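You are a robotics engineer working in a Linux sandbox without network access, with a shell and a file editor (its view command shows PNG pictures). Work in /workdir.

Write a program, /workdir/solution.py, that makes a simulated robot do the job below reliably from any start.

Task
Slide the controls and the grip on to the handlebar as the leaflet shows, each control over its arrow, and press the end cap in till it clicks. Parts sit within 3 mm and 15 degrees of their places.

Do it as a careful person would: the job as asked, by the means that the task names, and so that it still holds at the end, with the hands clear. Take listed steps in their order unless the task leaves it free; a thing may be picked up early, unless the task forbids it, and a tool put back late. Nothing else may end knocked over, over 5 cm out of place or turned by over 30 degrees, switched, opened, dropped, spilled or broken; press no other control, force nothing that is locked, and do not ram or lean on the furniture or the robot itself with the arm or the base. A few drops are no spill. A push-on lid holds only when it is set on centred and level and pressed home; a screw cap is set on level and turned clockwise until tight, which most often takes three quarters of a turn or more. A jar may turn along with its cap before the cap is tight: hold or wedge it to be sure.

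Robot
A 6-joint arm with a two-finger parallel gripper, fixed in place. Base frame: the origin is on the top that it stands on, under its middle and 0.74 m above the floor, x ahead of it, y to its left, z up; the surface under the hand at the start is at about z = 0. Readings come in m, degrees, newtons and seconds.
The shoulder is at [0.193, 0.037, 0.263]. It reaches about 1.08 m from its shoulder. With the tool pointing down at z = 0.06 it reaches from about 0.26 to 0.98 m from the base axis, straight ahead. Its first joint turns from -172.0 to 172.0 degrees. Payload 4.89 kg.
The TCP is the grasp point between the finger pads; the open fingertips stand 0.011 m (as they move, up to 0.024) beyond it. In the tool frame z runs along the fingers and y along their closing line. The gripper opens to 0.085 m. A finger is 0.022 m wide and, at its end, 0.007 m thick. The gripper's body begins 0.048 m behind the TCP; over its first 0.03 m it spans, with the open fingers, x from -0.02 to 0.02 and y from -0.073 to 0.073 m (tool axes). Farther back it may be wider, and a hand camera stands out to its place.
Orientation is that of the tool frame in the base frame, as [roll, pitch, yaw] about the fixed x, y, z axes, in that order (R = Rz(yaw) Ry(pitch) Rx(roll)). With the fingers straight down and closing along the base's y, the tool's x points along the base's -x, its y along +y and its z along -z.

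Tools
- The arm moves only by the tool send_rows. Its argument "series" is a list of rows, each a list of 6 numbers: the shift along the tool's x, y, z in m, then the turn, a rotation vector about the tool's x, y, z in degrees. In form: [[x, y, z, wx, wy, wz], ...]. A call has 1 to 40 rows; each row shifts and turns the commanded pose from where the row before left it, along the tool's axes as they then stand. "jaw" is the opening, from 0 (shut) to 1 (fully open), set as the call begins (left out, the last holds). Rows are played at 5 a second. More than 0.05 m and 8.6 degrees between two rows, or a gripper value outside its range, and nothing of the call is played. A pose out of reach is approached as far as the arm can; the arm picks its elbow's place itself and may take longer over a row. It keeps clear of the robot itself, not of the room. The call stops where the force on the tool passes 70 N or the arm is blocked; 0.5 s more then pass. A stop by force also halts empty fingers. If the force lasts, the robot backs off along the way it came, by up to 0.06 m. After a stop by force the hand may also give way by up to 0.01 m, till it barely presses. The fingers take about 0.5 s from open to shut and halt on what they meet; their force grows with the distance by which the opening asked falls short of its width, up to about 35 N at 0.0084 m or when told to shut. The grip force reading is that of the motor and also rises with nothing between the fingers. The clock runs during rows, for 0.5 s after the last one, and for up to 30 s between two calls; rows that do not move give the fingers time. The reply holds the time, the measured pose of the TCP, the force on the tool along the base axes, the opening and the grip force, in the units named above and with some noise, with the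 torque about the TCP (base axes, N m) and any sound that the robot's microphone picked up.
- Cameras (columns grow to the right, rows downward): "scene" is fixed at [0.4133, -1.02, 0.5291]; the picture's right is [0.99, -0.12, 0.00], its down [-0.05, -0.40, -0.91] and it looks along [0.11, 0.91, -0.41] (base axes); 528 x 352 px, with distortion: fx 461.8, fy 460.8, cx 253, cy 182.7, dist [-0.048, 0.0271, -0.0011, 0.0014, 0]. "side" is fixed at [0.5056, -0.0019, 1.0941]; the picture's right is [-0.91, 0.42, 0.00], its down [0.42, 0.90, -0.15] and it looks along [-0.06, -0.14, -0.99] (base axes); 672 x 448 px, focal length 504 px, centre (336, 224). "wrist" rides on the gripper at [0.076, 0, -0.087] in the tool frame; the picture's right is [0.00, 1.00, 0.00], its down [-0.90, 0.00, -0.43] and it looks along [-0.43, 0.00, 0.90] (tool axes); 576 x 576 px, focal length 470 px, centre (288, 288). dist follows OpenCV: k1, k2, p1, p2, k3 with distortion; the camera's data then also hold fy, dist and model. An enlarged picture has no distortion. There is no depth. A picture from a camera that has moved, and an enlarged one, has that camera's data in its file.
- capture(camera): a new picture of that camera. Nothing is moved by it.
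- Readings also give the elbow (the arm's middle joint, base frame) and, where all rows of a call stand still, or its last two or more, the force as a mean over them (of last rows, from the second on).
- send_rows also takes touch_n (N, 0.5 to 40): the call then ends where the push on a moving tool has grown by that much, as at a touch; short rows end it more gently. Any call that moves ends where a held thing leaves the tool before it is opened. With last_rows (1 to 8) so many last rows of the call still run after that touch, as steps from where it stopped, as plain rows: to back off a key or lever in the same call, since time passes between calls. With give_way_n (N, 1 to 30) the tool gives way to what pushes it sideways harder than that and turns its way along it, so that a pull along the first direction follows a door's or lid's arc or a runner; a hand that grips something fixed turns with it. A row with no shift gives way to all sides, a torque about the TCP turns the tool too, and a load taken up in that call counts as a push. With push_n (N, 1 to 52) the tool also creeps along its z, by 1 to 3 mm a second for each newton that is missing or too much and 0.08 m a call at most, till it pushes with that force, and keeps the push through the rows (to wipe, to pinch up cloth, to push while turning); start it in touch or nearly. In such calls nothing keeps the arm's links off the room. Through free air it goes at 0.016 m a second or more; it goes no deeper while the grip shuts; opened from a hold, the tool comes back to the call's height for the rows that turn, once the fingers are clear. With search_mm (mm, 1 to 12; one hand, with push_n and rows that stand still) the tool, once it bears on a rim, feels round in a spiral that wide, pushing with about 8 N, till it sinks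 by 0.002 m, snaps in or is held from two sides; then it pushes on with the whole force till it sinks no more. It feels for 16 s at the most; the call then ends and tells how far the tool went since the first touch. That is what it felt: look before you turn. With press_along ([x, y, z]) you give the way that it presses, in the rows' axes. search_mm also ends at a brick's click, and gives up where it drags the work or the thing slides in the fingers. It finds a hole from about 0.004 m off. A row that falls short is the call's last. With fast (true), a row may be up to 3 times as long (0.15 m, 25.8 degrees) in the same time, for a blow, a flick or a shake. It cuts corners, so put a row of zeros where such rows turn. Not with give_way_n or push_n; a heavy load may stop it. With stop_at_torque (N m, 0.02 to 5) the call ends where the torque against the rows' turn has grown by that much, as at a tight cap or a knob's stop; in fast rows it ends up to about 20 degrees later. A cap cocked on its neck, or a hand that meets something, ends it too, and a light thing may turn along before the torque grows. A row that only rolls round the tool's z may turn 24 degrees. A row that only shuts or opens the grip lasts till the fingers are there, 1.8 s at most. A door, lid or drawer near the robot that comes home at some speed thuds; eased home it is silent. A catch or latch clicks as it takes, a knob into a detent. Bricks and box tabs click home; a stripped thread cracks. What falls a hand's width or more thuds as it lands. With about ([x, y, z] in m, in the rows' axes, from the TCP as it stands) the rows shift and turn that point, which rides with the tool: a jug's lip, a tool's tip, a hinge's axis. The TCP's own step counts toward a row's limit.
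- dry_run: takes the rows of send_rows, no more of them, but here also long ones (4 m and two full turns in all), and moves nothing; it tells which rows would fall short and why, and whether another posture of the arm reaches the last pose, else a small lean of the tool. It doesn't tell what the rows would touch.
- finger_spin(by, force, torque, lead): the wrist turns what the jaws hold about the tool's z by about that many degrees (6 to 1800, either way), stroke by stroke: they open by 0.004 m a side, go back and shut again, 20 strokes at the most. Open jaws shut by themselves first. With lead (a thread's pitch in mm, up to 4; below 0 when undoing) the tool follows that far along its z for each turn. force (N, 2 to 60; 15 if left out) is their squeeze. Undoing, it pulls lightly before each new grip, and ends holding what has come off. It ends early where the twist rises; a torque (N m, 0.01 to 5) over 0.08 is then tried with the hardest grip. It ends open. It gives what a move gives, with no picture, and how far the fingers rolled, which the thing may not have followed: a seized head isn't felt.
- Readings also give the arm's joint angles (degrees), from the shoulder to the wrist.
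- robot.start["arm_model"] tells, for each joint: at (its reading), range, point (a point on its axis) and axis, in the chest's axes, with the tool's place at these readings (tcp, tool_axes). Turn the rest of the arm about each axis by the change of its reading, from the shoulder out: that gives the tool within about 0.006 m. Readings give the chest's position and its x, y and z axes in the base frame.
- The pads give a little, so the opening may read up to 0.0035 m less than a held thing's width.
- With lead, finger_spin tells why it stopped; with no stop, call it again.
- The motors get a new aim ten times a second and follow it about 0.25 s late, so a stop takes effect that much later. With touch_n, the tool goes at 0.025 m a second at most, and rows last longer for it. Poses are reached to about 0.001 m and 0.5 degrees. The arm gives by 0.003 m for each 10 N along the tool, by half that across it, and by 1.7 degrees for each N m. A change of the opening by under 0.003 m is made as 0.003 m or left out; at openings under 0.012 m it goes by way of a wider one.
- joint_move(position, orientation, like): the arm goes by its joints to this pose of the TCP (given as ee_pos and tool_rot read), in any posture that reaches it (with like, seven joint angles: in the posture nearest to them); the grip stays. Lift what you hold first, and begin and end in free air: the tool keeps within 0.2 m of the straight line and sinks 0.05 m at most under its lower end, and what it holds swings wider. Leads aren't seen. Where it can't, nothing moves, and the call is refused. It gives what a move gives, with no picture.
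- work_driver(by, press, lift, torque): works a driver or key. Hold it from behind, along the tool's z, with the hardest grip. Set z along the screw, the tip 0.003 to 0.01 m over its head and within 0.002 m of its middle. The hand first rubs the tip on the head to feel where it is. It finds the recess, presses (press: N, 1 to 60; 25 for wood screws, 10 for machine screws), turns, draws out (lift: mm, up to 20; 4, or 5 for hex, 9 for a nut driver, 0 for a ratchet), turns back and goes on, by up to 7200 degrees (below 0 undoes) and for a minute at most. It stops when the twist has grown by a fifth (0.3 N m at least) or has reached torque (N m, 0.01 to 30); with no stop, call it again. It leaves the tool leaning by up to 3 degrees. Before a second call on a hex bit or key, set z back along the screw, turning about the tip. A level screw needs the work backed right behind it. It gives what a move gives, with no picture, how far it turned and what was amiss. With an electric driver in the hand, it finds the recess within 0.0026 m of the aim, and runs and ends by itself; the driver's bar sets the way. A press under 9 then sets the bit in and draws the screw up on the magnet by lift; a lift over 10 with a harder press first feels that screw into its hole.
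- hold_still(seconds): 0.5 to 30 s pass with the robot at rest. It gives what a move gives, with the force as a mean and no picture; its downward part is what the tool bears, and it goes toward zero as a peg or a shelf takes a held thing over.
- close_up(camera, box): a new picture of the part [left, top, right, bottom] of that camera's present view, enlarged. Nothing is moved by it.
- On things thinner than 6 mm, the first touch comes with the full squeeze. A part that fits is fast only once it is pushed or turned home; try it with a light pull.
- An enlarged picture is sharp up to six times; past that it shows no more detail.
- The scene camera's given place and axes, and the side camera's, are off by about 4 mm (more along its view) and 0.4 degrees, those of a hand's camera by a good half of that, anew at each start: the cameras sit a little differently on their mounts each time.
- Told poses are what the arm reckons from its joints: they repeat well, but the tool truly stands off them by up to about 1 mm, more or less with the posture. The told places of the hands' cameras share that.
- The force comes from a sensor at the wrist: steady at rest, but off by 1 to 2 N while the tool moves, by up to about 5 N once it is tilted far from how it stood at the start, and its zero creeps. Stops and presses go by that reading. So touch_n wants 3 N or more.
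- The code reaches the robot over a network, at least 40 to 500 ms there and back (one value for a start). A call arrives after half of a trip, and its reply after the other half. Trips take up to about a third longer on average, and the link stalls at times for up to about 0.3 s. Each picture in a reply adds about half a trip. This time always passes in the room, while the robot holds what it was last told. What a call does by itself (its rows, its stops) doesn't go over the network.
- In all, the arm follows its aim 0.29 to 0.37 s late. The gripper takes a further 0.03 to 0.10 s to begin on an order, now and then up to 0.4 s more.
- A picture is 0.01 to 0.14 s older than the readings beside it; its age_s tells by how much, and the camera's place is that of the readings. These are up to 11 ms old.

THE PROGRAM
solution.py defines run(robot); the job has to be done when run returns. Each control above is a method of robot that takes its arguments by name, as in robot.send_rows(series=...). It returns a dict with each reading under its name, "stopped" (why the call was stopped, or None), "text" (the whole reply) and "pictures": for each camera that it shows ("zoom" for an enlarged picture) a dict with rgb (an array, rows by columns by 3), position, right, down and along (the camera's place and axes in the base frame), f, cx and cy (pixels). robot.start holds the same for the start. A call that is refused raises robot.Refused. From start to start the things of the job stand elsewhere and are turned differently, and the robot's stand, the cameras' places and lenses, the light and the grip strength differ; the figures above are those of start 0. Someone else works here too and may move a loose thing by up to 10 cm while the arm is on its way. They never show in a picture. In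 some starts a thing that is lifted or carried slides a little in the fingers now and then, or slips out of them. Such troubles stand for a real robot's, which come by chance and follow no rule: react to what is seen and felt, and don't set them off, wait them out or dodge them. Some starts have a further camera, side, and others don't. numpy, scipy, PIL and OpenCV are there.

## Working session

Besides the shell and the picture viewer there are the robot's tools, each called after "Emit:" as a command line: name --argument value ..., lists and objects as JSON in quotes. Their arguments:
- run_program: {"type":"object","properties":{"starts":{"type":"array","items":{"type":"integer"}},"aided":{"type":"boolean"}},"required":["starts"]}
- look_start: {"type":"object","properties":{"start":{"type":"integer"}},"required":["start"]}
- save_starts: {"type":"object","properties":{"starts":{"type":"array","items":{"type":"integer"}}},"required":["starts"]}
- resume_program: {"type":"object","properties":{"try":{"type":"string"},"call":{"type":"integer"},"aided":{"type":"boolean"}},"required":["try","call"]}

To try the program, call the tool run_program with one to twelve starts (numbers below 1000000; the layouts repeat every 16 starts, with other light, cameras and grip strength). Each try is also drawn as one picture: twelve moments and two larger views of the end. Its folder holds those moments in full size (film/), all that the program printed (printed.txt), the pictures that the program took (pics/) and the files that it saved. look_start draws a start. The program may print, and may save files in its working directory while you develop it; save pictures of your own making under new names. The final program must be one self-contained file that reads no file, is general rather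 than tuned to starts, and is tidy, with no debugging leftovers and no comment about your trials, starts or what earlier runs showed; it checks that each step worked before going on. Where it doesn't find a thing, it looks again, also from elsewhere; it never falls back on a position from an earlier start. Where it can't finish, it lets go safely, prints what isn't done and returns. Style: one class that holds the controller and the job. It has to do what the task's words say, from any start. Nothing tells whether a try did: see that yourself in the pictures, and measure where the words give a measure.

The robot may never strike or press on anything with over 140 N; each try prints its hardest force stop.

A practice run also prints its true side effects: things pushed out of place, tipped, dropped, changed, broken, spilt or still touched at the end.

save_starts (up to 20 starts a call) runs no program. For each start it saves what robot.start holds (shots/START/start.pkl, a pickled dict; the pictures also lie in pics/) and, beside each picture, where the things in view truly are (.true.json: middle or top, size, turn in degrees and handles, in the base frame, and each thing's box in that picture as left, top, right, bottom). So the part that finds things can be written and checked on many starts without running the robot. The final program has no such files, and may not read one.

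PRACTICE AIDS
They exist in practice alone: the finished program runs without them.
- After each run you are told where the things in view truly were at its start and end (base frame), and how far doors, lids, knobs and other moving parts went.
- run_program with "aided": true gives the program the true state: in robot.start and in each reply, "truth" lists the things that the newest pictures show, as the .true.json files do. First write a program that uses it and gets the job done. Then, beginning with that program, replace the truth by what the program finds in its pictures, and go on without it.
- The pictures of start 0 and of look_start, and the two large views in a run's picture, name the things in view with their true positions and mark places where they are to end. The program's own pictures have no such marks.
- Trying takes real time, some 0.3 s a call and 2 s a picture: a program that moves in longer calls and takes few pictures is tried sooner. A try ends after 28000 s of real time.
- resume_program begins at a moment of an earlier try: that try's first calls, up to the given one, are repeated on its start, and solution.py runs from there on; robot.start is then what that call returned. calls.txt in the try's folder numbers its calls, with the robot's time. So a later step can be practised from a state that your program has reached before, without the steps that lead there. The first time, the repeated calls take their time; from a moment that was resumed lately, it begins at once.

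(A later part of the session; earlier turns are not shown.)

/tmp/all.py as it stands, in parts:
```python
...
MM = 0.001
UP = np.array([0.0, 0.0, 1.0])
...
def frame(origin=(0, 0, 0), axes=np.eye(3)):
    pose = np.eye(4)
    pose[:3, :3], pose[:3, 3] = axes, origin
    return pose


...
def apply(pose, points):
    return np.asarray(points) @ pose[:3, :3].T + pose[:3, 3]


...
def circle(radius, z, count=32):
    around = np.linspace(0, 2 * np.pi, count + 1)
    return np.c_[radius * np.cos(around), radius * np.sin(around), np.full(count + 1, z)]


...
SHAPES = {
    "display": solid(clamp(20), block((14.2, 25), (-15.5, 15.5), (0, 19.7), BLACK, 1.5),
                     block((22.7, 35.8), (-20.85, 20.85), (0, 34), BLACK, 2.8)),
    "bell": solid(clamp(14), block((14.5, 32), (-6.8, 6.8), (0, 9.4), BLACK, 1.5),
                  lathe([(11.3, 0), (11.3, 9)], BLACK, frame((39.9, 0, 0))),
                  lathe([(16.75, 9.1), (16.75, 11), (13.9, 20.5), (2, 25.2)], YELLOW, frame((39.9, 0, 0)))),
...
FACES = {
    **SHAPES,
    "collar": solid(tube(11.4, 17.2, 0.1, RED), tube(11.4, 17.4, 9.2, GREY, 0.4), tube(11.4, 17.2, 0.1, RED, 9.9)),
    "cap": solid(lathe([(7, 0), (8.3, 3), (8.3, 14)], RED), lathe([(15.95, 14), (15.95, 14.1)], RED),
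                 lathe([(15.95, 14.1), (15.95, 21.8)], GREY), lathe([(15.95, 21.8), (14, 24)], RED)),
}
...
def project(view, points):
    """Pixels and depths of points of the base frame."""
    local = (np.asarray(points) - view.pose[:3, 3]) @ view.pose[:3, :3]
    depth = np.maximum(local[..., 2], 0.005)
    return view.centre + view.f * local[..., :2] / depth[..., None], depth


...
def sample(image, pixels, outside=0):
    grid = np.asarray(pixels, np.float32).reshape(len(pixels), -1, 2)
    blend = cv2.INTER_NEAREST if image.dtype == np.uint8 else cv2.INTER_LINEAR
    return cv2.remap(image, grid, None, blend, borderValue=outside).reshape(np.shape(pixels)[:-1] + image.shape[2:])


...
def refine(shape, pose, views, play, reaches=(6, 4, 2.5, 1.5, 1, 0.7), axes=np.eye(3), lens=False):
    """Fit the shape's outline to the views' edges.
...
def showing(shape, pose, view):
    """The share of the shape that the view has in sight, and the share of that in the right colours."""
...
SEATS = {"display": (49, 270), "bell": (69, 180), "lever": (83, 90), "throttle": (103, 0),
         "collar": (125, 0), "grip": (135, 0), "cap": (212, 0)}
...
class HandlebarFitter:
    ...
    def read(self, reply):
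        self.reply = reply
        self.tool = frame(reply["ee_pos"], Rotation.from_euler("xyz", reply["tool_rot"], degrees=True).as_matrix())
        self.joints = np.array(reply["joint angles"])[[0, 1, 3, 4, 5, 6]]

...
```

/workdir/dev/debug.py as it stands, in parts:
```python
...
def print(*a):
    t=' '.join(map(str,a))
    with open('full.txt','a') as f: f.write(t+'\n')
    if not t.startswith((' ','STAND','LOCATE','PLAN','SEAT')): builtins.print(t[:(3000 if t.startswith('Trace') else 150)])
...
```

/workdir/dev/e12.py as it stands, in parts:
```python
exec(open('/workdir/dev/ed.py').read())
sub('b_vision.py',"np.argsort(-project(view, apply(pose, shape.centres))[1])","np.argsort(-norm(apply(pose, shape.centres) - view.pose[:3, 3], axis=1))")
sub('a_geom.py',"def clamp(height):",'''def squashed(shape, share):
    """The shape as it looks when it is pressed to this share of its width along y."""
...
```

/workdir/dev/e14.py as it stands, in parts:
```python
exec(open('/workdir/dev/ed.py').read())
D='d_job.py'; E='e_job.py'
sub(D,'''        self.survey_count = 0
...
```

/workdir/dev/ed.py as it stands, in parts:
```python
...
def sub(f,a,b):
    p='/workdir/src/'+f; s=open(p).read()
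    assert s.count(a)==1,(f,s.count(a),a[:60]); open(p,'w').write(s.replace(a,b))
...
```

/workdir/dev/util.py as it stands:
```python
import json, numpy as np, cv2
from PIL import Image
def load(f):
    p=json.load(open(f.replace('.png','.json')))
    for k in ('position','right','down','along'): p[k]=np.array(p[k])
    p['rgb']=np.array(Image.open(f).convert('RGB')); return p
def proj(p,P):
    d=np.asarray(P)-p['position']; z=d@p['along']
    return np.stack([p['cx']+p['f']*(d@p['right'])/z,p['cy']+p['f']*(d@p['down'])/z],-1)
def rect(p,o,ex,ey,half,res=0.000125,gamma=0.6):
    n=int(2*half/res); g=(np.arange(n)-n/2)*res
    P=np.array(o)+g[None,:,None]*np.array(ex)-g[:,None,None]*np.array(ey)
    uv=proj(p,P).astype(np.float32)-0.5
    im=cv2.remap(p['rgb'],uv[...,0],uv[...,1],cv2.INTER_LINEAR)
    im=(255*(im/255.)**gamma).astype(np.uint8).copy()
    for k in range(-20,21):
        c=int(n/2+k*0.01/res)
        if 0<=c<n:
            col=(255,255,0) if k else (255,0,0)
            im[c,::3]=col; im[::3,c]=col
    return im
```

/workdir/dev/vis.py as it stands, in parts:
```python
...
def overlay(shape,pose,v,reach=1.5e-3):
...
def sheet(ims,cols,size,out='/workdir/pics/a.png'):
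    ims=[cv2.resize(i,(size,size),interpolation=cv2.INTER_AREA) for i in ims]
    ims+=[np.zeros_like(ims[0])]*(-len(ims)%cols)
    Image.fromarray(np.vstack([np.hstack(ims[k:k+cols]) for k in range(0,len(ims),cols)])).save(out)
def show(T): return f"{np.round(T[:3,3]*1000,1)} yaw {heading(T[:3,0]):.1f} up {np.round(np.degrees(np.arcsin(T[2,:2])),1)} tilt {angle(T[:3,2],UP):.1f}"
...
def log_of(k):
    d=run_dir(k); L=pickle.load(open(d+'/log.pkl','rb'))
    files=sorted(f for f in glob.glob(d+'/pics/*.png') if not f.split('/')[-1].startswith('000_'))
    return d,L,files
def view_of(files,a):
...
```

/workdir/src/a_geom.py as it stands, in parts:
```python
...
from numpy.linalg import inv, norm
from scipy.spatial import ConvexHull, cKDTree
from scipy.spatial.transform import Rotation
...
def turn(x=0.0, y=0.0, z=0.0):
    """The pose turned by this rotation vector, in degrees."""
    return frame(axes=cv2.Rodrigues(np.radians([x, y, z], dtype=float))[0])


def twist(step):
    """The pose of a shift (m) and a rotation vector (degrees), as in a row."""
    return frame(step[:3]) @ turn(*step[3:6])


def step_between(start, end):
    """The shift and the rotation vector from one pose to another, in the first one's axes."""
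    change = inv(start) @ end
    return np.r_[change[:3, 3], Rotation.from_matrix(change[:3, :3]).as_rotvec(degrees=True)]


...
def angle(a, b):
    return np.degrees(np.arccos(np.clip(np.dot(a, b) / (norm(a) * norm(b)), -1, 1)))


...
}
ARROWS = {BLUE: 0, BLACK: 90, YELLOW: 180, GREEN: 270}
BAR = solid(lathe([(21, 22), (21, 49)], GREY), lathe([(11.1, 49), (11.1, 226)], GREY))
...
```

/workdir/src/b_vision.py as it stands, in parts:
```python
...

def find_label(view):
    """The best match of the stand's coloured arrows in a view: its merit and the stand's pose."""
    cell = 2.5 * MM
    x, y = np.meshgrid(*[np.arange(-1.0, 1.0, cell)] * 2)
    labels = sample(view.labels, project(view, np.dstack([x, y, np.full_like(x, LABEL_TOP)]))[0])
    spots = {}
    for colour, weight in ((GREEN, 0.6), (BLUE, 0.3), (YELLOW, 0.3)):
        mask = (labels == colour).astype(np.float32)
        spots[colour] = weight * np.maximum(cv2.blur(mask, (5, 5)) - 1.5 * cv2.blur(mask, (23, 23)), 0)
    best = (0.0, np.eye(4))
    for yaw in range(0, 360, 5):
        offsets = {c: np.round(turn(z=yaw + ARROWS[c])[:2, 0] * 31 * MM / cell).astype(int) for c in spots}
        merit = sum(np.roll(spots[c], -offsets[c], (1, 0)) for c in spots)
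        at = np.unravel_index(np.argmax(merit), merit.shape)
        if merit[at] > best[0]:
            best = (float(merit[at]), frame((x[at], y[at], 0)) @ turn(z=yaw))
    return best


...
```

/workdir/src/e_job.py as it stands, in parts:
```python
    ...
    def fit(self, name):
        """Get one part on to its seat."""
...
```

```bash
cd /workdir; cat > dev/t23.py <<'EOF'
exec(open('/workdir/dev/vis.py').read())
ims=[]
for spec in sys.argv[1:]:
    r,ids=spec.split(':'); d,L,files=log_of('/workdir/runs/'+r)
    for i in ids.split(','):
        e=L[int(i)]; v=view_of(files,e['views'][0])
        ims.append(overlay(FACES[e['name']],e.get('before',e['pose']),v))
sheet(ims,3,560)
EOF
python3 dev/t23.py 026_start18:58,59,61 026_start20:74,76 026_start17:71 026_start20:56,58,60
```

```text
(no output)
```

View /workdir/pics/a.png

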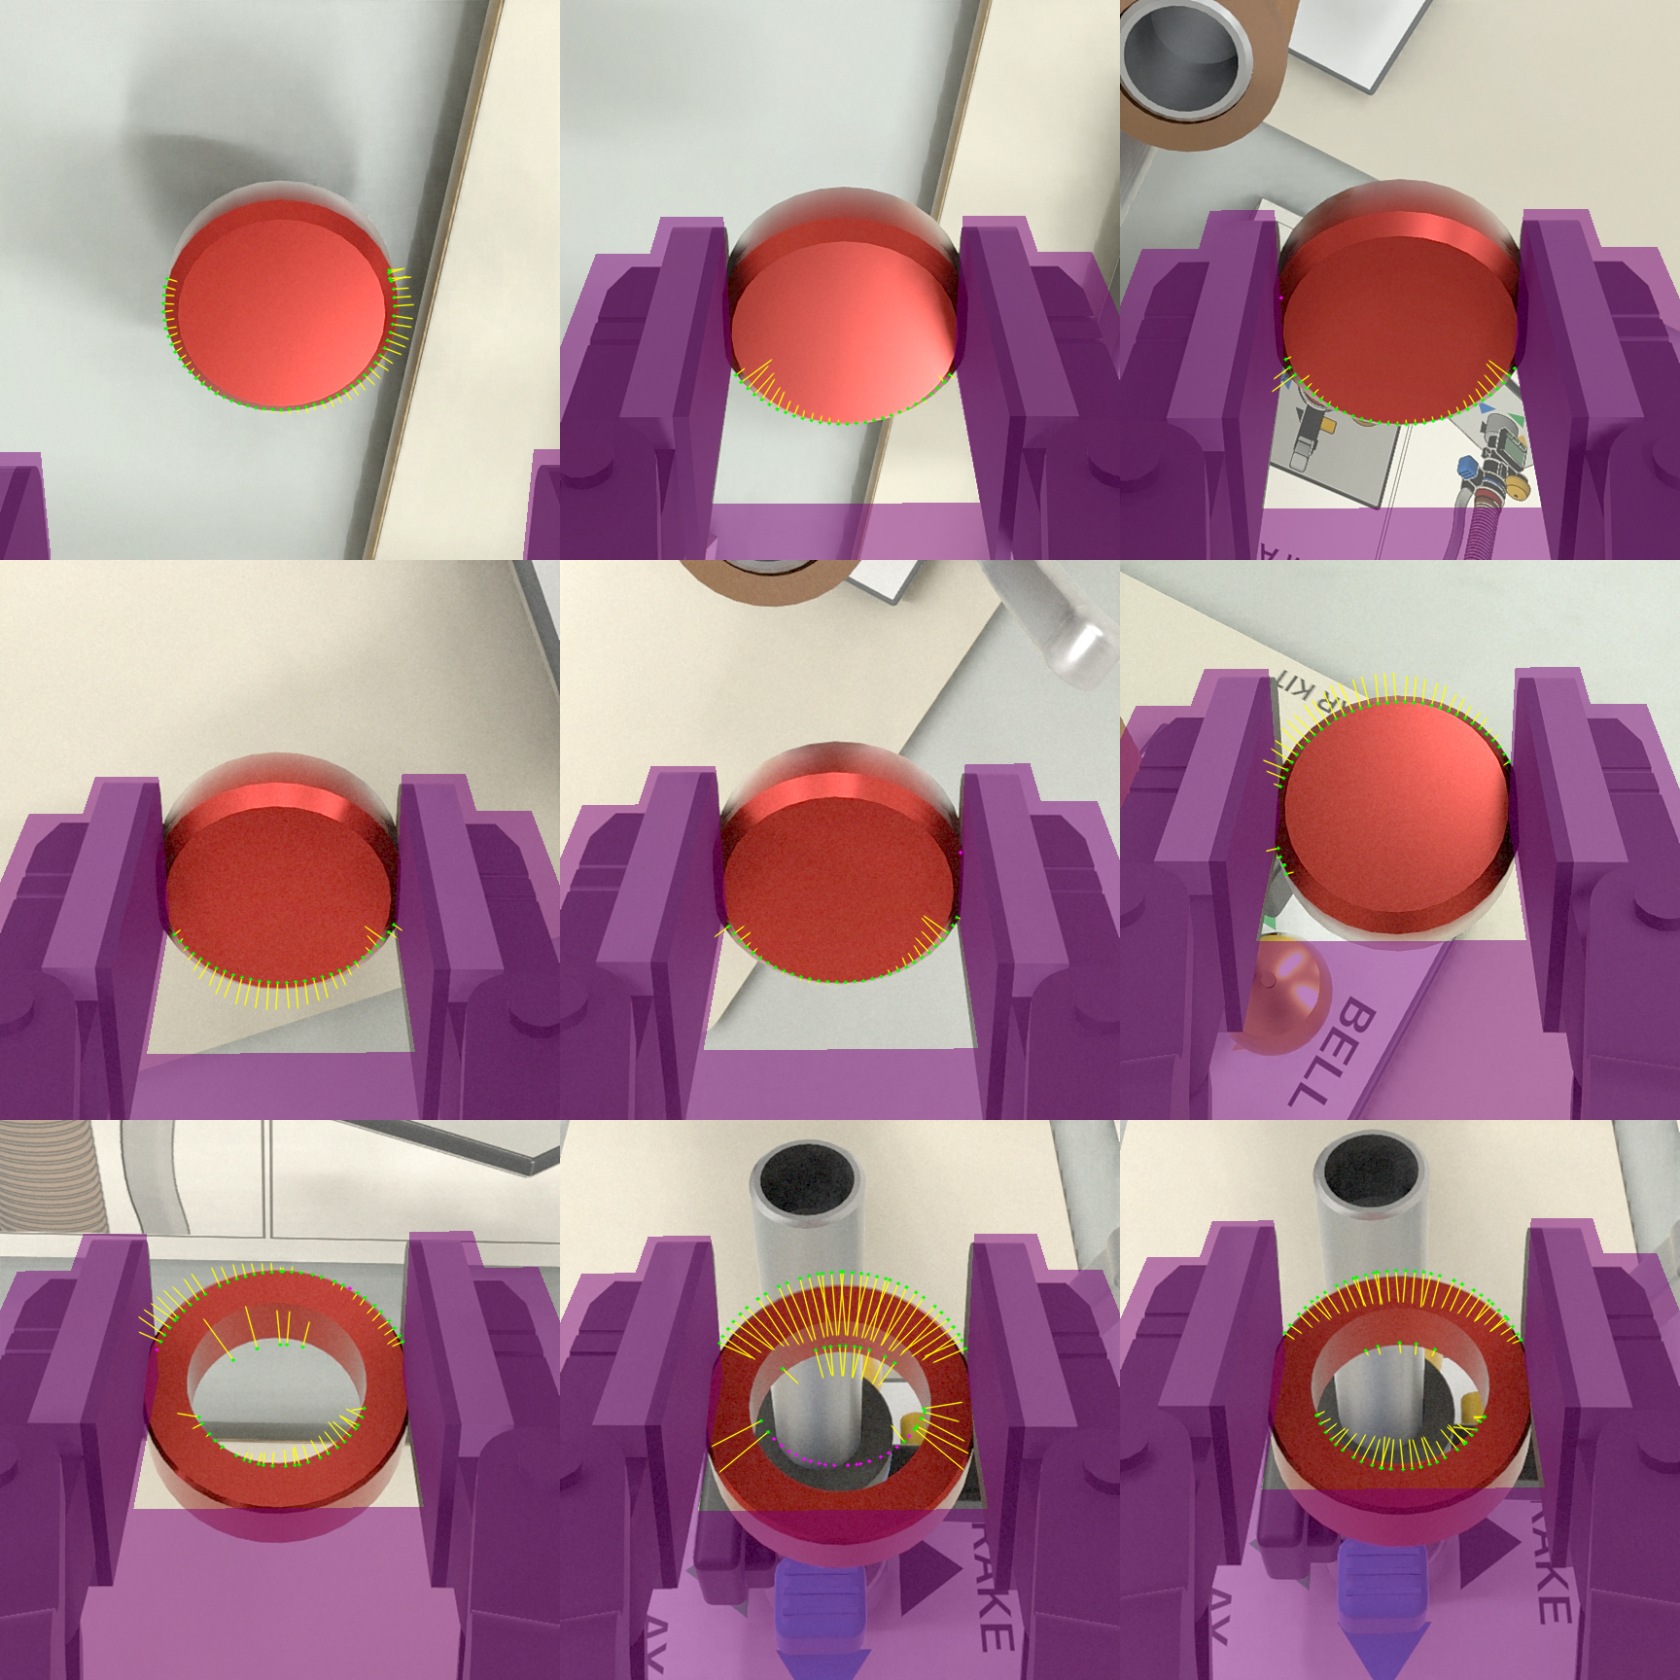

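```bash
cd /workdir; grep -h -E "HOLD (display|bell|lever|throttle|grip)" runs/026*/full.txt | sed -E 's/shares \[([^,]*),[^]]*\]/shares[\1..]/; s/in tool.*//' | cut -c1-110 | sort -s -k2,2; grep -h -E "THREAD|SEAT" runs/026*/full.txt | cut -c1-120
```

```text
  HOLD bell change [-1.0, 0.2, 1.0, 0.5, 1.0, -0.4] shares[0.91] 
  HOLD bell change [0.4, 0.1, 0.4, 0.1, -1.4, 0.1] shares[0.83] 
  HOLD bell change [0.1, 0.6, -0.6, -0.3, 0.5, -1.8] shares[0.97] 
  HOLD bell change [0.2, 0.0, -0.2, 0.0, -0.8, 0.0] shares[0.83] 
  HOLD bell change [0.2, 0.2, 0.6, 0.2, -0.5, -0.5] shares[0.87] 
  HOLD bell change [0.4, 0.1, -1.0, 0.3, -0.9, -0.1] shares[0.87] 
  HOLD display change [-0.4, 0.3, 1.9, 0.3, -2.1, -0.1] shares[0.89] 
  HOLD display change [0.5, 0.1, 1.1, 0.4, -0.6, -0.3] shares[0.96] 
  HOLD display change [-0.1, 0.0, -0.1, -0.0, 0.2, 0.0] shares[0.95] 
  HOLD display change [0.0, 0.2, 1.2, 0.3, -2.9, -1.1] shares[0.93] 
  HOLD display change [0.0, -0.2, 0.8, 0.2, -1.5, 0.2] shares[0.95] 
  HOLD display change [-0.2, -0.0, -0.0, 0.0, 0.4, 0.1] shares[0.94] 
  HOLD display change [0.6, -0.2, -0.2, 0.3, -1.8, -0.1] shares[0.92] 
  HOLD display change [-0.4, 0.1, 0.8, 0.1, 0.9, -0.0] shares[0.95] 
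  HOLD grip change [0.1, 0.5, 0.6, 0.1, -0.2, 0.0] shares[0.99] 
  HOLD grip change [-0.1, 0.1, 0.6, 0.1, -0.1, 0.0] shares[0.86] 
  HOLD grip change [-0.2, 0.1, -0.4, 0.0, 0.0, -0.2] shares[0.92] 
  HOLD grip change [-0.0, 0.1, -0.1, 0.1, 0.1, -0.0] shares[0.88] 
  HOLD grip change [1.1, 0.3, -0.8, 0.6, -0.1, 0.1] shares[0.89] 
  HOLD grip change [-0.1, -0.1, -0.1, -0.0, 0.1, -0.0] shares[0.95] 
  HOLD lever change [1.0, -1.4, 1.1, -0.6, -1.4, 0.8] shares[0.89] 
  HOLD lever change [-0.1, 0.2, 0.0, 0.4, 0.3, 0.0] shares[0.85] 
  HOLD lever change [0.7, -0.7, 2.3, -0.4, -1.4, 1.9] shares[0.92] 
  HOLD lever change [-0.3, 0.4, 0.1, 1.1, 0.8, -0.2] shares[0.8..] 
  HOLD lever change [-0.7, 1.2, 1.3, 1.0, -0.9, -1.4] shares[0.89] 
  HOLD lever change [-0.1, -0.3, 0.2, -0.7, 0.1, -0.0] shares[0.84] 
  HOLD throttle change [1.6, 0.4, 0.6, 1.1, -0.9, -0.0] shares[0.87] 
  HOLD throttle change [-0.3, -0.2, 0.3, -0.2, 0.5, 0.2] shares[0.86] 
  HOLD throttle change [0.2, -0.1, 0.5, -0.1, -0.9, 0.1] shares[0.95] 
  HOLD throttle change [-0.3, -0.2, 0.1, -0.4, 0.8, 0.0] shares[0.89] 
  HOLD throttle change [-0.2, -0.5, 1.1, -0.4, -0.8, -0.9] shares[0.99] 
  HOLD throttle change [-0.0, 0.0, 0.0, 0.0, 0.0, 0.0] shares[] 
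  HOLD throttle change [-0.2, -0.9, 1.5, -0.1, 1.9, 2.2] shares[0.92] 
  HOLD throttle change [-0.4, 0.2, 0.5, 0.6, 1.9, -0.0] shares[0.95] 
  HOLD throttle change [-0.1, -0.1, -0.1, -0.2, 0.2, 0.1] shares[0.74..] 
  THREAD True [0.0, -0.2, 218.7] yaw -89.9 up [-0.2, 0.3] tilt 0.3
SEAT display shares [0.77] [-0.0, -0.1, -0.3] yaw -0.4 up [-1.8, -0.6] tilt 1.9  (11s)
  THREAD True [0.5, 0.0, 218.5] yaw 179.8 up [-0.0, 0.1] tilt 0.1
SEAT bell shares [0.81] [-0.4, -1.1, -0.4] yaw 0.4 up [-4.1, 0.2] tilt 4.1  (10s)
  THREAD True [0.5, 0.9, 218.9] yaw 90.0 up [-0.1, 0.4] tilt 0.4
SEAT lever shares [0.74] [-0.3, 0.6, -0.3] yaw -0.5 up [-1.6, 0.3] tilt 1.7  (12s)
  THREAD True [0.4, 0.8, 219.2] yaw 0.0 up [-0.1, -0.0] tilt 0.1
SEAT throttle shares [0.83] [-0.3, -0.2, -0.2] yaw 0.7 up [-0.2, -1.8] tilt 1.8  (9s)
  THREAD True [0.1, -0.2, 218.6] yaw 179.9 up [0.2, -0.1] tilt 0.2
SEAT collar shares [0.61, 0.57, 0.58, 0.37, 0.34, 0.0] [-0.1, 0.3, -0.5] yaw 0.4 up [-0.9, -1.7] tilt 1.9  (11s)
  THREAD True [0.2, -0.1, 217.6] yaw 120.0 up [0.3, 0.1] tilt 0.4
SEAT grip shares [0.98] [-0.6, 1.0, -0.6] yaw 6.3 up [-0.4, -0.3] tilt 0.5  (9s)
  THREAD True [-0.3, -0.4, 218.3] yaw 120.1 up [0.2, 0.0] tilt 0.2
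SEAT cap shares [0.97] [-0.2, 0.3, 0.4] yaw 1.1 up [0.4, -1.1] tilt 1.2  (11s)
  THREAD True [0.2, -0.1, 219.5] yaw -89.9 up [0.2, 0.1] tilt 0.2
SEAT display shares [0.77] [-0.9, 0.2, 0.5] yaw -0.1 up [-2.2, -0.2] tilt 2.2  (11s)
  THREAD True [-0.4, -0.4, 219.2] yaw -179.8 up [-0.1, 0.2] tilt 0.2
SEAT bell shares [0.84] [0.8, -0.1, 0.6] yaw -2.0 up [-3.7, -0.0] tilt 3.7  (11s)
  THREAD True [-0.2, 0.4, 218.4] yaw 89.9 up [-0.0, 0.1] tilt 0.1
SEAT lever shares [0.67, 0.68, 0.67, 0.15, 0.13, 0.38] [-0.7, 0.7, -0.3] yaw -0.8 up [-0.8, -0.4] tilt 0.9  (12s)
  THREAD True [-0.1, 0.4, 218.3] yaw -0.1 up [-0.1, -0.0] tilt 0.1
SEAT throttle shares [0.84] [-1.1, 0.1, -0.0] yaw 2.6 up [-0.6, -1.2] tilt 1.4  (11s)
  THREAD True [-0.4, -0.2, 218.9] yaw -0.2 up [0.0, -0.0] tilt 0.0
SEAT collar shares [0.56, 0.59, 0.58, 0.34, 0.33, 0.02] [0.2, -0.9, -0.2] yaw 2.1 up [-0.2, -1.4] tilt 1.4  (13s)
  THREAD True [-0.1, 0.3, 216.5] yaw 119.9 up [-0.0, -0.0] tilt 0.0
SEAT grip shares [0.98] [-0.3, 0.1, 0.1] yaw -2.3 up [-0.1, -0.6] tilt 0.6  (7s)
  THREAD True [0.5, 0.0, 218.6] yaw 120.3 up [0.2, -0.0] tilt 0.2
SEAT cap shares [0.0, 0.23, 0.21, 0.0] None  (7s)
  THREAD True [0.4, 0.4, 219.4] yaw -89.7 up [0.1, 0.1] tilt 0.2
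SEAT display shares [0.6, 0.24, 0.57, 0.2, 0.6, 0.37] [-2.2, -1.6, 0.1] yaw -0.9 up [-1.6, -1.6] tilt 2.2  (14s)
  THREAD True [0.8, 0.1, 219.4] yaw -179.9 up [-0.0, 0.2] tilt 0.2
SEAT bell shares [0.79] [-1.9, -0.7, -0.5] yaw -1.6 up [-3.6, -0.6] tilt 3.6  (10s)
  THREAD True [0.1, -0.0, 218.2] yaw 90.3 up [0.2, 0.2] tilt 0.2
SEAT lever shares [0.69, 0.64, 0.65, 0.17, 0.25, 0.45] [-1.6, 0.1, -0.5] yaw -1.0 up [-0.9, -1.1] tilt 1.4  (12s)
  THREAD True [-0.4, -0.1, 219.4] yaw -0.3 up [0.1, -0.1] tilt 0.1
SEAT throttle shares [0.8] [0.5, -0.9, 0.9] yaw 1.3 up [-0.8, -2.3] tilt 2.4  (11s)
  THREAD False [0.8, -0.0, 225.9] yaw -0.2 up [-0.0, -0.1] tilt 0.1
  THREAD True [-0.7, -0.0, 218.5] yaw -0.2 up [-0.2, -0.1] tilt 0.2
SEAT collar shares [0.46, 0.54, 0.57, 0.36, 0.36, 0.17] [1.1, -0.6, -0.2] yaw -4.0 up [2.5, -2.2] tilt 3.3  (10s)
  THREAD True [-0.5, -0.1, 215.7] yaw 29.7 up [0.1, -0.2] tilt 0.2
SEAT grip shares [0.75] [0.1, -0.2, 0.1] yaw -1.5 up [-1.0, -0.7] tilt 1.2  (7s)
  THREAD True [0.3, 0.0, 218.3] yaw 30.1 up [0.2, -0.1] tilt 0.2
SEAT cap shares [0.14, 0.09, 0.08, 0.18] None  (9s)
```

```bash
cd /workdir; cat > dev/t24.py <<'EOF'
exec(open('/workdir/dev/vis.py').read())
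def slopes(v,blur=1.2):
    im=cv2.GaussianBlur(np.log(v.raw.astype(np.float32)+12),(0,0),blur)
    gx,gy=cv2.Sobel(im,-1,1,0)/8,cv2.Sobel(im,-1,0,1)/8
    return np.dstack([(gx*gx).sum(2),(gx*gy).sum(2),(gy*gy).sum(2)])
def score(v,J,pose,r,z,shifts):
    c=apply(pose,circle(r,z,48)*MM); px=project(v,c)[0]; t=px[1:]-px[:-1]; t/=norm(t,axis=1,keepdims=True); n=np.c_[t[:,1],-t[:,0]]
    p=apply(pose,circle(r,z,96)[1::2]*MM)
    at=project(v,p+shifts[:,None])[0]; j=sample(J,at)
    s=np.sqrt(np.maximum(j[...,0]*n[:,0]**2+2*j[...,1]*n[:,0]*n[:,1]+j[...,2]*n[:,1]**2,0))
    return np.mean(s/(s+0.04)*(sample(v.hidden,at,1)==0),axis=1)
g=np.arange(-2,2.01,.1)*MM; S=np.array([(x,y,0) for x in g for y in g])
for d in sorted(glob.glob('/workdir/runs/026_*'))+['/workdir/runs/025_start3']:
    d,L,files=log_of(d)
    for i,e in enumerate(L):
        if e['kind']=='near' and e['name'] in('cap','collar') and abs(e['pose'][2,2])>.99 and (e['name']=='collar' or e['pose'][2,2]>0):
            v=view_of(files,e['views'][0]); J=slopes(v); z=24 if e['name']=='cap' else (10 if e['pose'][2,2]>0 else 0)
            rs=np.arange(10.8,18,.1); sc=np.array([score(v,J,e['pose'],r,z,S).max() for r in rs])
            pk=[(round(rs[k]+.1*(sc[k+1]-sc[k-1])/(4*sc[k]-2*sc[k-1]-2*sc[k+1]),2),round(sc[k],2)) for k in range(1,len(rs)-1) if sc[k]>sc[k-1] and sc[k]>=sc[k+1] and sc[k]>.75*sc.max()]
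            print(d[-10:],i,e['name'],'z0',round(e['pose'][2,3]*1000,1),'dist',round(e['views'][0]['dist']*1000),[(float(a),float(b)) for a,b in pk])
EOF
python3 dev/t24.py
```

```text
26_start17 43 collar z0 8.4 dist 187 [(11.52, 0.8), (17.46, 0.88)]
26_start17 48 collar z0 -0.7 dist 186 [(11.49, 0.88), (17.17, 0.89), (17.5, 0.9)]
26_start18 42 collar z0 -0.1 dist 186 [(11.48, 0.85), (17.43, 0.91)]
26_start18 58 cap z0 -0.4 dist 186 [(14.05, 0.76), (14.49, 0.68), (14.77, 0.67), (15.81, 0.89)]
26_start20 73 cap z0 8.5 dist 191 [(13.98, 0.7), (15.77, 0.87)]
025_start3 42 collar z0 9.9 dist 190 [(11.47, 0.81), (17.4, 0.88)]
025_start3 58 cap z0 9.5 dist 191 [(15.83, 0.87)]
025_start3 63 cap z0 9.2 dist 194 [(15.85, 0.92)]
```

```bash
cd /workdir; cat > dev/t25.py <<'EOF'
exec(open('/workdir/dev/vis.py').read())
exec(open('/workdir/dev/t24.py').read().split("g=np.arange")[0].split('\n',1)[1])
SETS={'collar':[[(11.5,10),(17.15,10)],[(11.5,10),(17.5,9.65)],[(11.5,10),(17.15,10),(17.5,9.65)],[(11.5,10)]],'cap':[[(14,24),(16,22)],[(14,24)],[(16,22)]]}
for d in sorted(glob.glob('/workdir/runs/026_*'))+['/workdir/runs/025_start3']:
    d,L,files=log_of(d); base=None
    for i,e in enumerate(L):
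        if e['kind']=='hold' and e['name'] in SETS:
            v=view_of(files,e['views'][0]); J=slopes(v)
            if L[i-1]['kind']=='near': base=inv(v.tool)@e['before']
            pose=v.tool@base; up=(inv(pose)@v.pose)[2,3]>0
            if e['name']=='cap' and not up: continue
            out=[]
            for rims in SETS[e['name']]:
                c=np.zeros(3)
                for st,sp in((.4,(6,1.6,8)),(.1,(.6,.5,.9))):
                    S=c+np.array(list(itertools.product(*[np.arange(-a,a+.01,st) for a in sp])))
                    sc=np.mean([score(v,J,pose,r,z if up else 10-z,S@v.tool[:3,:3].T*MM) for r,z in rims],axis=0); c=S[sc.argmax()]
                out.append(f"{np.round(c,1).tolist()} {sc.max():.2f}")
            print(d[-10:],i,e['name'],L[i-1]['kind'],' | '.join(out))
EOF
time python3 dev/t25.py
```

```text
26_start17 44 collar near [2.0, 1.2, -1.3] 0.81 | [1.0, 1.2, 0.2] 0.81 | [1.6, 1.1, -0.7] 0.76 | [1.4, 1.1, -0.3] 0.91
26_start17 49 collar near [1.7, 0.7, -1.3] 0.82 | [1.0, 0.7, -0.3] 0.82 | [1.2, 0.7, -0.6] 0.78 | [1.1, 0.6, -0.4] 0.89
26_start17 51 collar bar [1.8, 0.7, -1.5] 0.83 | [0.7, 0.7, 0.1] 0.84 | [0.7, 0.7, 0.2] 0.79 | [1.2, 0.7, -0.6] 0.93
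26_start17 65 cap near [-0.7, 0.8, 0.7] 0.58 | [-4.7, 0.2, -8.8] 0.69 | [-2.4, 0.1, 3.6] 0.56
26_start17 69 cap near [0.3, 0.9, -0.4] 0.76 | [0.6, 0.9, -0.8] 0.80 | [0.3, 0.9, -0.4] 0.72
26_start17 71 cap bar [0.3, 0.9, -0.4] 0.78 | [0.3, 0.9, -0.4] 0.83 | [-0.2, 1.0, 0.2] 0.74
26_start18 43 collar near [1.3, -0.4, -1.2] 0.83 | [0.3, -0.4, 0.1] 0.83 | [0.6, -0.4, -0.3] 0.79 | [0.8, -0.4, -0.5] 0.91
26_start18 45 collar bar [1.4, -0.4, -1.3] 0.82 | [0.4, -0.4, 0.0] 0.83 | [0.9, -0.3, -0.7] 0.78 | [0.8, -0.4, -0.5] 0.92
26_start18 59 cap near [0.1, 0.2, 0.2] 0.69 | [-0.1, 0.2, 0.3] 0.81 | [-0.2, -0.0, 0.8] 0.58
26_start18 61 cap bar [0.0, 0.2, 0.3] 0.70 | [0.1, 0.2, 0.1] 0.81 | [-0.3, 0.1, 0.8] 0.60
26_start20 56 collar near [-0.5, -0.6, 1.4] 0.75 | [0.1, -0.6, 0.5] 0.71 | [-0.5, -0.6, 1.4] 0.70 | [0.6, -0.6, 0.0] 0.81
26_start20 58 collar bar [0.6, -0.6, -4.1] 0.68 | [0.0, -0.7, -3.3] 0.69 | [0.0, -0.7, -3.3] 0.63 | [0.5, -0.6, -3.9] 0.86
26_start20 60 collar bar [-3.1, -0.8, 0.4] 0.64 | [-3.9, -1.0, 1.5] 0.63 | [-3.7, -0.9, 1.0] 0.60 | [-2.1, -0.7, -0.7] 0.78
26_start20 74 cap near [-1.4, -0.3, 0.8] 0.72 | [-0.8, -0.2, -0.1] 0.82 | [-1.3, -0.3, 0.8] 0.64
26_start20 76 cap bar [-1.3, -0.3, 0.6] 0.73 | [-0.9, -0.2, 0.0] 0.83 | [-1.2, -0.3, 0.6] 0.64
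025_start3 43 collar near [1.0, -0.5, -1.0] 0.77 | [0.0, -0.5, 0.4] 0.79 | [0.2, -0.6, 0.1] 0.72 | [0.2, -0.5, 0.2] 0.90
025_start3 45 collar bar [0.9, -0.5, -1.0] 0.77 | [-0.2, -0.5, 0.5] 0.79 | [-0.6, -0.4, 1.1] 0.73 | [0.2, -0.5, 0.0] 0.92
025_start3 59 cap near [-0.2, -0.6, 0.0] 0.69 | [-0.3, -0.6, 0.0] 0.82 | [-0.8, -0.8, 1.0] 0.60
025_start3 64 cap near [0.3, -0.2, -0.4] 0.72 | [0.5, -0.2, -0.7] 0.78 | [0.3, -0.2, -0.4] 0.66
025_start3 66 cap bar [0.2, -0.2, -0.3] 0.71 | [0.2, -0.2, -0.3] 0.80 | [-0.4, -0.5, 1.2] 0.62
real	0m5.870s
user	0m5.920s
sys	0m0.555s
```

```bash
cd /workdir; cat > dev/t26.py <<'EOF'
exec(open('/workdir/dev/vis.py').read())
ims=[]
for d in sorted(glob.glob('/workdir/runs/026_*'))+['/workdir/runs/025_start3']:
    d,L,files=log_of(d)
    for i,e in enumerate(L):
        if e['kind']=='seat' and e['name'] in ('collar','cap'):
            n=e['name']; vs=[view_of(files,a) for a in e['views'][:2]]; seat=e['stand']@frame(SEATS[n][0]*MM*UP)
            out=[]
            for S in (SHAPES,FACES):
                p,sh,_=refine(S[n],seat,vs,(0.7,0.7,5,2,2,8),(4,2.5,1.5,1,.7)); out.append(f"{sh:.2f} {show(inv(seat)@p)[:22]}")
            print(d[-10:],i,n,out,[np.round(showing(SHAPES[n],seat,v),2).tolist() for v in vs])
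            if len(ims)<12: ims+=[overlay(FACES[n],p,v)[150:-150,150:-150] for v in vs]
sheet(ims,4,420)
EOF
python3 dev/t26.py
```

```text
26_start17 52 collar ['0.61 [-0.1  0.3 -0.5] yaw 0', '0.91 [-0.1  0.1 -0.3] yaw 1'] [[0.83, 0.94], [0.84, 0.94]]
26_start17 72 cap ['0.91 [-0.2  0.3  0.4] yaw -', '0.97 [-0.2  0.3  0.4] yaw 1'] [[1.0, 0.87], [1.0, 0.89]]
26_start18 46 collar ['0.56 [ 0.2 -0.8 -0.1] yaw 2', '0.99 [ 0.3 -0.9  0.1] yaw 0'] [[0.82, 0.93], [0.84, 0.91]]
26_start18 62 cap ['0.22 [0.8 0.6 7.8] yaw 1.4 ', '0.00 [0. 0. 0.] yaw -0.0 up'] [[0.68, 0.7], [1.0, 0.43]]
26_start20 61 collar ['0.46 [ 0.8 -0.  -0.4] yaw -', '0.56 [ 0.7  0.1 -0.2] yaw 1'] [[0.85, 0.87], [0.83, 0.92]]
26_start20 77 cap ['0.13 [ 0.  -0.2  1.7] yaw -', '0.14 [-0.  -0.2  1.5] yaw 0'] [[1.0, 0.78], [1.0, 0.32]]
025_start3 46 collar ['0.65 [ 1.1 -0.4  0.4] yaw 0', '0.95 [ 0.8 -0.5  0.6] yaw 1'] [[0.82, 0.92], [0.82, 0.88]]
025_start3 67 cap ['0.74 [-0.8  0.2  6.5] yaw -', '0.81 [-0.8  0.1  6.4] yaw 0'] [[1.0, 0.78], [1.0, 0.66]]
025_start3 69 cap ['0.91 [-0.5  0.1  0.6] yaw 5', '0.99 [-0.5  0.1  0.6] yaw -'] [[1.0, 0.89], [1.0, 0.88]]
025_start3 71 cap ['0.93 [0.4 0.7 0.5] yaw -2.8', '0.99 [0.4 0.7 0.4] yaw 2.2 '] [[1.0, 0.86], [1.0, 0.9]]
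025_start3 73 cap ['0.90 [0.7 0.8 0.7] yaw 1.8 ', '0.97 [0.7 0.8 0.7] yaw -1.5'] [[1.0, 0.86], [1.0, 0.83]]
```

View /workdir/pics/a.png

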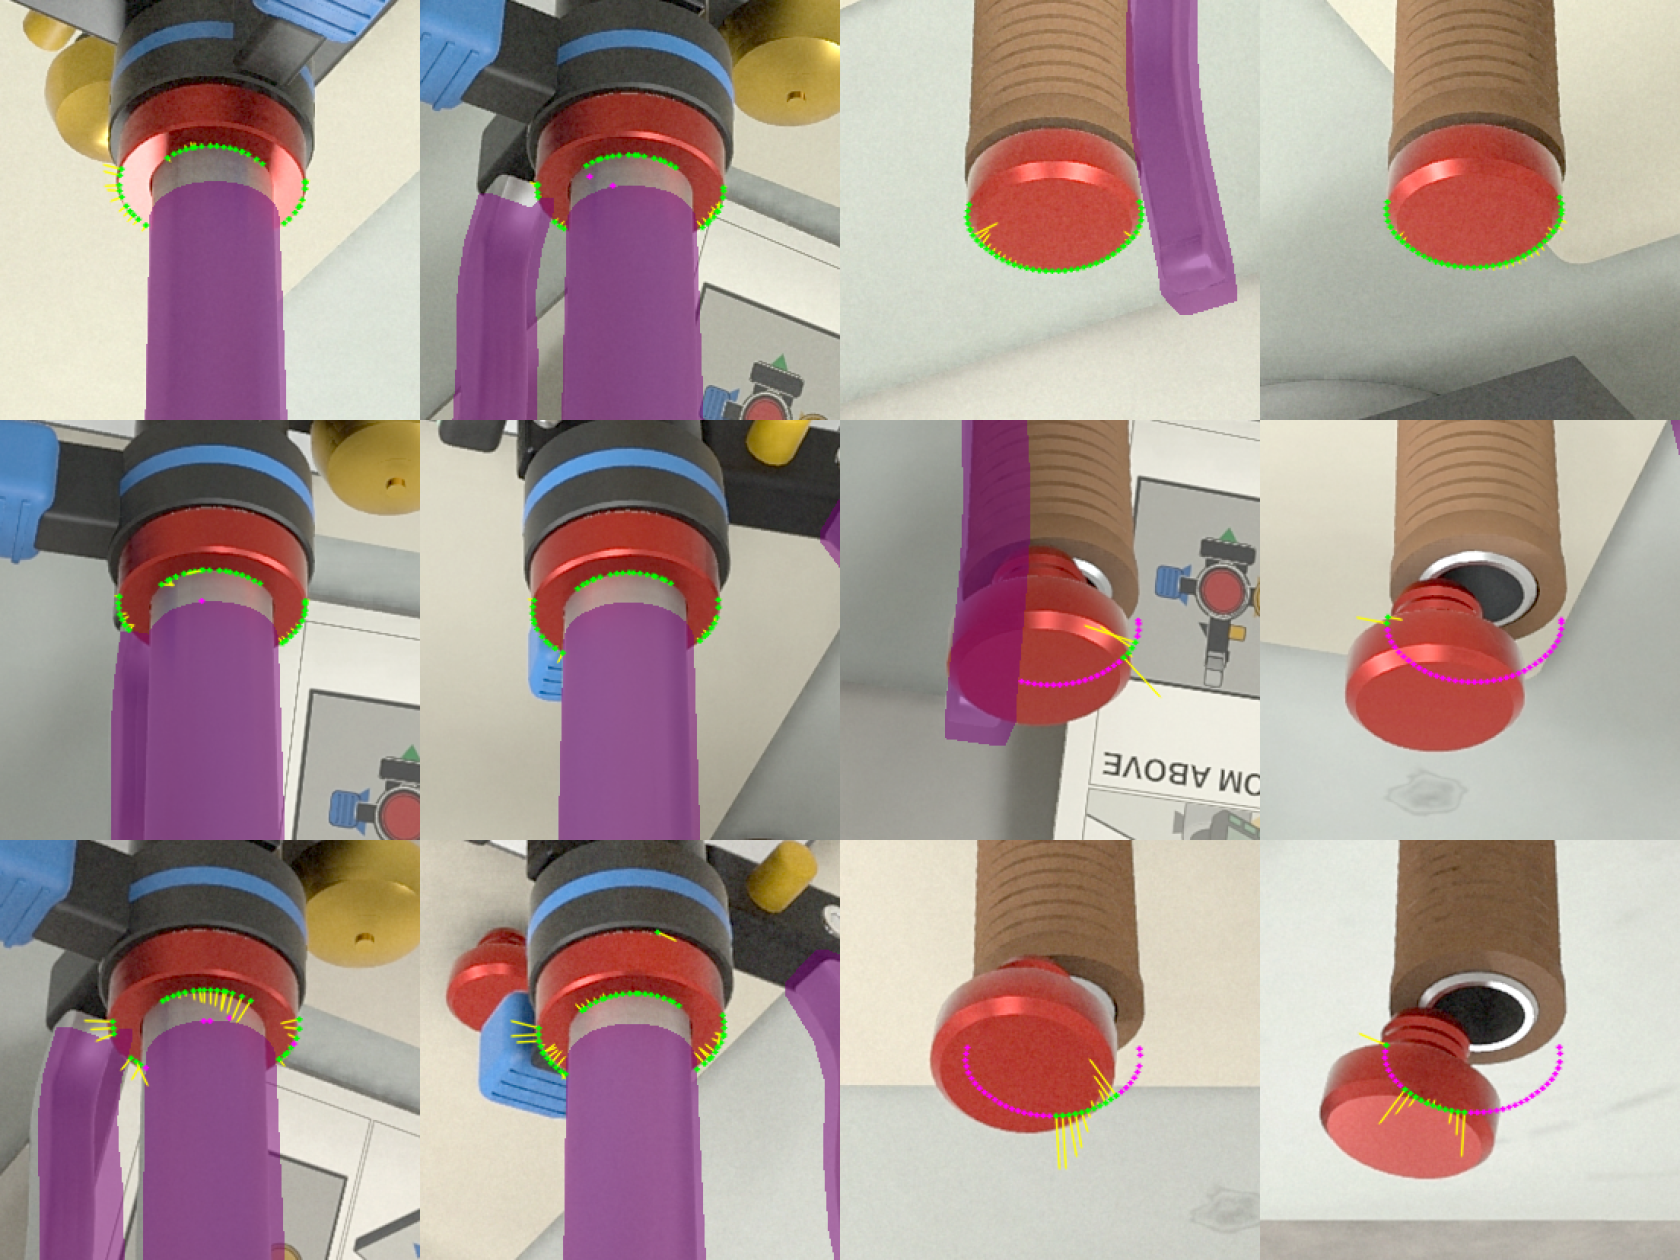

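```bash
cd /workdir; cat > dev/e15.py <<'EOF'
exec(open('/workdir/dev/ed.py').read())
A='a_geom.py'; B='b_vision.py'; D='d_job.py'; E='e_job.py'
sub(A,'''ARROWS = {''','''# The rims round their top faces, as (radius, height), the sharper one first.
RIMS = {"collar": [(11.5, 10), (17.35, 9.8)], "cap": [(14, 24), (16, 22)]}
ARROWS = {''')
sub(A,'''from scipy.spatial import''','''from scipy.optimize import minimize
from scipy.spatial import''')
sub(B,'''def find_label(view):''','''def fit_rims(rims, pose, view, pivot):
    """Slide a held part along the pivot's axes, and tip it about y, till its rims lie on edges: (pose, merit)."""
    image = cv2.GaussianBlur(np.log(view.raw.astype(np.float32) + 12), (0, 0), 1.2)
    right, down = cv2.Sobel(image, -1, 1, 0) / 8, cv2.Sobel(image, -1, 0, 1) / 8
    slopes = np.dstack([np.sum(a * b, axis=2) for a, b in ((right, right), (right, down), (down, down))])

    def placed(x, y, z, tip):
        return pivot @ frame(np.array([x, y, z]) * MM) @ turn(y=tip) @ inv(pivot) @ pose

    def merit(rim, shifts, tip):
        points = apply(placed(0, 0, 0, tip), circle(*rim, count=96) * MM)
        along = np.diff(project(view, points[::2])[0], axis=0)
        u, v = (along / norm(along, axis=1, keepdims=True)).T
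        pixels = project(view, points[1::2] + MM * shifts[:, None] @ pivot[:3, :3].T)[0]
        edge = np.sqrt(np.maximum(np.sum(sample(slopes, pixels) * np.c_[v * v, -2 * u * v, u * u], axis=2), 0))
        edge = np.where(sample(view.hidden, pixels, 1), 0.02, edge)
        return np.mean(edge / (edge + 0.04), axis=1) - 0.002 * norm(shifts, axis=1) - 0.002 * abs(tip)

    def both(shifts, tip, second):
        return (1 - second) * merit(rims[0], shifts, tip) + second * merit(rims[1], shifts, tip)

    grid = np.array(list(itertools.product(np.linspace(-8, 8, 41), np.linspace(-1.6, 1.6, 9), np.linspace(-9, 9, 13))))
    starts = [np.r_[grid[np.argmax(both(grid, tip, 0.4))], tip] for tip in range(-16, 17, 4)]
    fits = [minimize(lambda x: -both(x[None, :3], x[3], 0.2)[0], start, method="Nelder-Mead", options={
        "initial_simplex": start + np.eye(5, 4) * (0.3, 0.2, 0.6, 1.5), "xatol": 0.03}) for start in starts]
    best = min(fits, key=lambda fit: fit.fun)
    return placed(*best.x), -best.fun


def find_label(view):''')
EOF
python3 dev/e15.py
cat > dev/t25.py <<'EOF'
exec(open('/workdir/dev/vis.py').read())
rng=np.random.default_rng(0)
for d in sorted(glob.glob('/workdir/runs/026_*'))+['/workdir/runs/025_start3']:
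    d,L,files=log_of(d); base=None
    for i,e in enumerate(L):
        if e['kind']=='hold' and e['name'] in RIMS:
            v=view_of(files,e['views'][0])
            if L[i-1]['kind']=='near': base=inv(v.tool)@e['before']
            pose=v.tool@base; eye=(inv(pose)@v.pose)[:3,3]
            if angle(eye,UP)>70: continue
            out=[]; piv=frame(apply(pose,(0,0,RIMS[e['name']][0][1]*MM)),v.tool[:3,:3])
            for k in range(3):
                t=time.time(); st=piv@twist(np.r_[rng.uniform(-1,1,3)*(.005,0,.005),0,rng.uniform(-10,10),0]*(k>0))@inv(piv)@pose
                p,m=fit_rims(RIMS[e['name']],st,v,frame(apply(st,(0,0,RIMS[e['name']][0][1]*MM)),v.tool[:3,:3]))
                ch=step_between(piv,p@inv(pose)@piv)*[1000,1000,1000,1,1,1]
                out.append(f"{np.round(ch[[0,1,2,4]],1).tolist()} {m:.2f}")
            print(d[-10:],i,e['name'],L[i-1]['kind'],round(angle(eye,UP)),' | '.join(out),round(time.time()-t,1))
EOF
time python3 dev/t25.py
```

```text
26_start17 44 collar near 14 [1.4, 1.2, -0.3, 0.2] 0.88 | [0.8, 1.1, 0.3, 3.2] 0.88 | [1.4, 1.2, -0.3, 0.3] 0.86 0.5
26_start17 49 collar near 8 [1.1, 0.6, -0.5, -0.0] 0.87 | [1.4, 0.7, -0.8, -1.5] 0.87 | [0.8, 0.6, -0.2, 2.9] 0.86 0.5
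26_start17 51 collar bar 8 [1.1, 0.7, -0.5, 0.0] 0.91 | [1.3, 0.7, -0.7, -2.1] 0.90 | [1.3, 0.7, -0.7, -2.1] 0.89 0.5
26_start17 69 cap near 19 [0.4, 0.9, -0.5, 0.0] 0.80 | [0.5, 0.9, -0.7, -0.3] 0.79 | [0.3, 0.9, -0.5, 0.4] 0.79 0.5
26_start17 71 cap bar 19 [0.3, 0.9, -0.4, 0.0] 0.83 | [0.5, 0.9, -0.7, -0.5] 0.81 | [0.5, 0.9, -0.7, -0.5] 0.81 0.5
26_start18 43 collar near 6 [0.8, -0.4, -0.5, 0.0] 0.89 | [0.4, -0.4, -0.4, 8.8] 0.88 | [0.4, -0.4, -0.3, 8.5] 0.88 0.5
26_start18 45 collar bar 6 [0.8, -0.4, -0.5, -0.0] 0.90 | [0.9, -0.4, -0.6, -0.8] 0.89 | [0.5, -0.4, -0.3, 5.7] 0.89 0.5
26_start18 59 cap near 32 [0.1, 0.2, 0.1, -0.0] 0.79 | [0.1, 0.2, 0.1, -0.0] 0.76 | [0.1, 0.2, 0.0, -0.1] 0.76 0.5
26_start18 61 cap bar 32 [0.3, 0.2, -0.2, 0.4] 0.79 | [0.4, 0.2, -0.2, 0.6] 0.77 | [0.4, 0.2, -0.3, 0.6] 0.77 0.5
26_start20 56 collar near 27 [0.8, -0.5, -0.3, -0.9] 0.79 | [0.9, -0.5, -0.4, -1.0] 0.78 | [1.3, -0.6, -0.9, -1.9] 0.77 0.6
26_start20 58 collar bar 27 [-0.2, -0.6, -3.1, 1.7] 0.82 | [-0.2, -0.6, -3.1, 1.6] 0.80 | [-0.2, -0.6, -3.1, 1.6] 0.82 0.6
26_start20 60 collar bar 27 [-0.2, -0.6, -2.8, -4.6] 0.79 | [-0.2, -0.6, -2.9, -4.6] 0.79 | [0.1, -0.6, -3.2, -5.3] 0.79 0.6
26_start20 74 cap near 32 [-0.8, -0.2, -0.0, 0.1] 0.81 | [-0.9, -0.2, 0.1, 0.0] 0.79 | [-0.9, -0.2, 0.1, -0.1] 0.79 0.5
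26_start20 76 cap bar 32 [-0.8, -0.2, -0.1, 0.2] 0.81 | [-0.8, -0.2, -0.1, 0.3] 0.80 | [-0.7, -0.2, -0.3, 0.6] 0.79 0.5
025_start3 43 collar near 14 [0.3, -0.5, -0.0, 0.0] 0.87 | [-0.5, -0.5, 0.9, 4.0] 0.86 | [-0.5, -0.5, 0.9, 4.1] 0.86 0.6
025_start3 45 collar bar 14 [0.2, -0.5, -0.0, 0.0] 0.88 | [0.1, -0.5, 0.1, 0.9] 0.86 | [0.2, -0.5, -0.0, 0.4] 0.87 0.6
025_start3 59 cap near 31 [-0.3, -0.6, 0.1, -0.1] 0.80 | [-0.4, -0.6, 0.2, -0.1] 0.78 | [-0.6, -0.7, 0.5, -0.6] 0.79 0.5
025_start3 64 cap near 25 [0.1, -0.2, -0.2, -0.5] 0.80 | [0.5, -0.2, -0.7, 0.1] 0.79 | [0.0, -0.2, -0.0, -0.8] 0.79 0.6
025_start3 66 cap bar 25 [0.1, -0.2, -0.3, -0.2] 0.80 | [0.1, -0.2, -0.3, -0.6] 0.78 | [0.2, -0.2, -0.4, -0.3] 0.79 0.6
real	0m32.297s
user	0m31.069s
sys	0m2.910s
```

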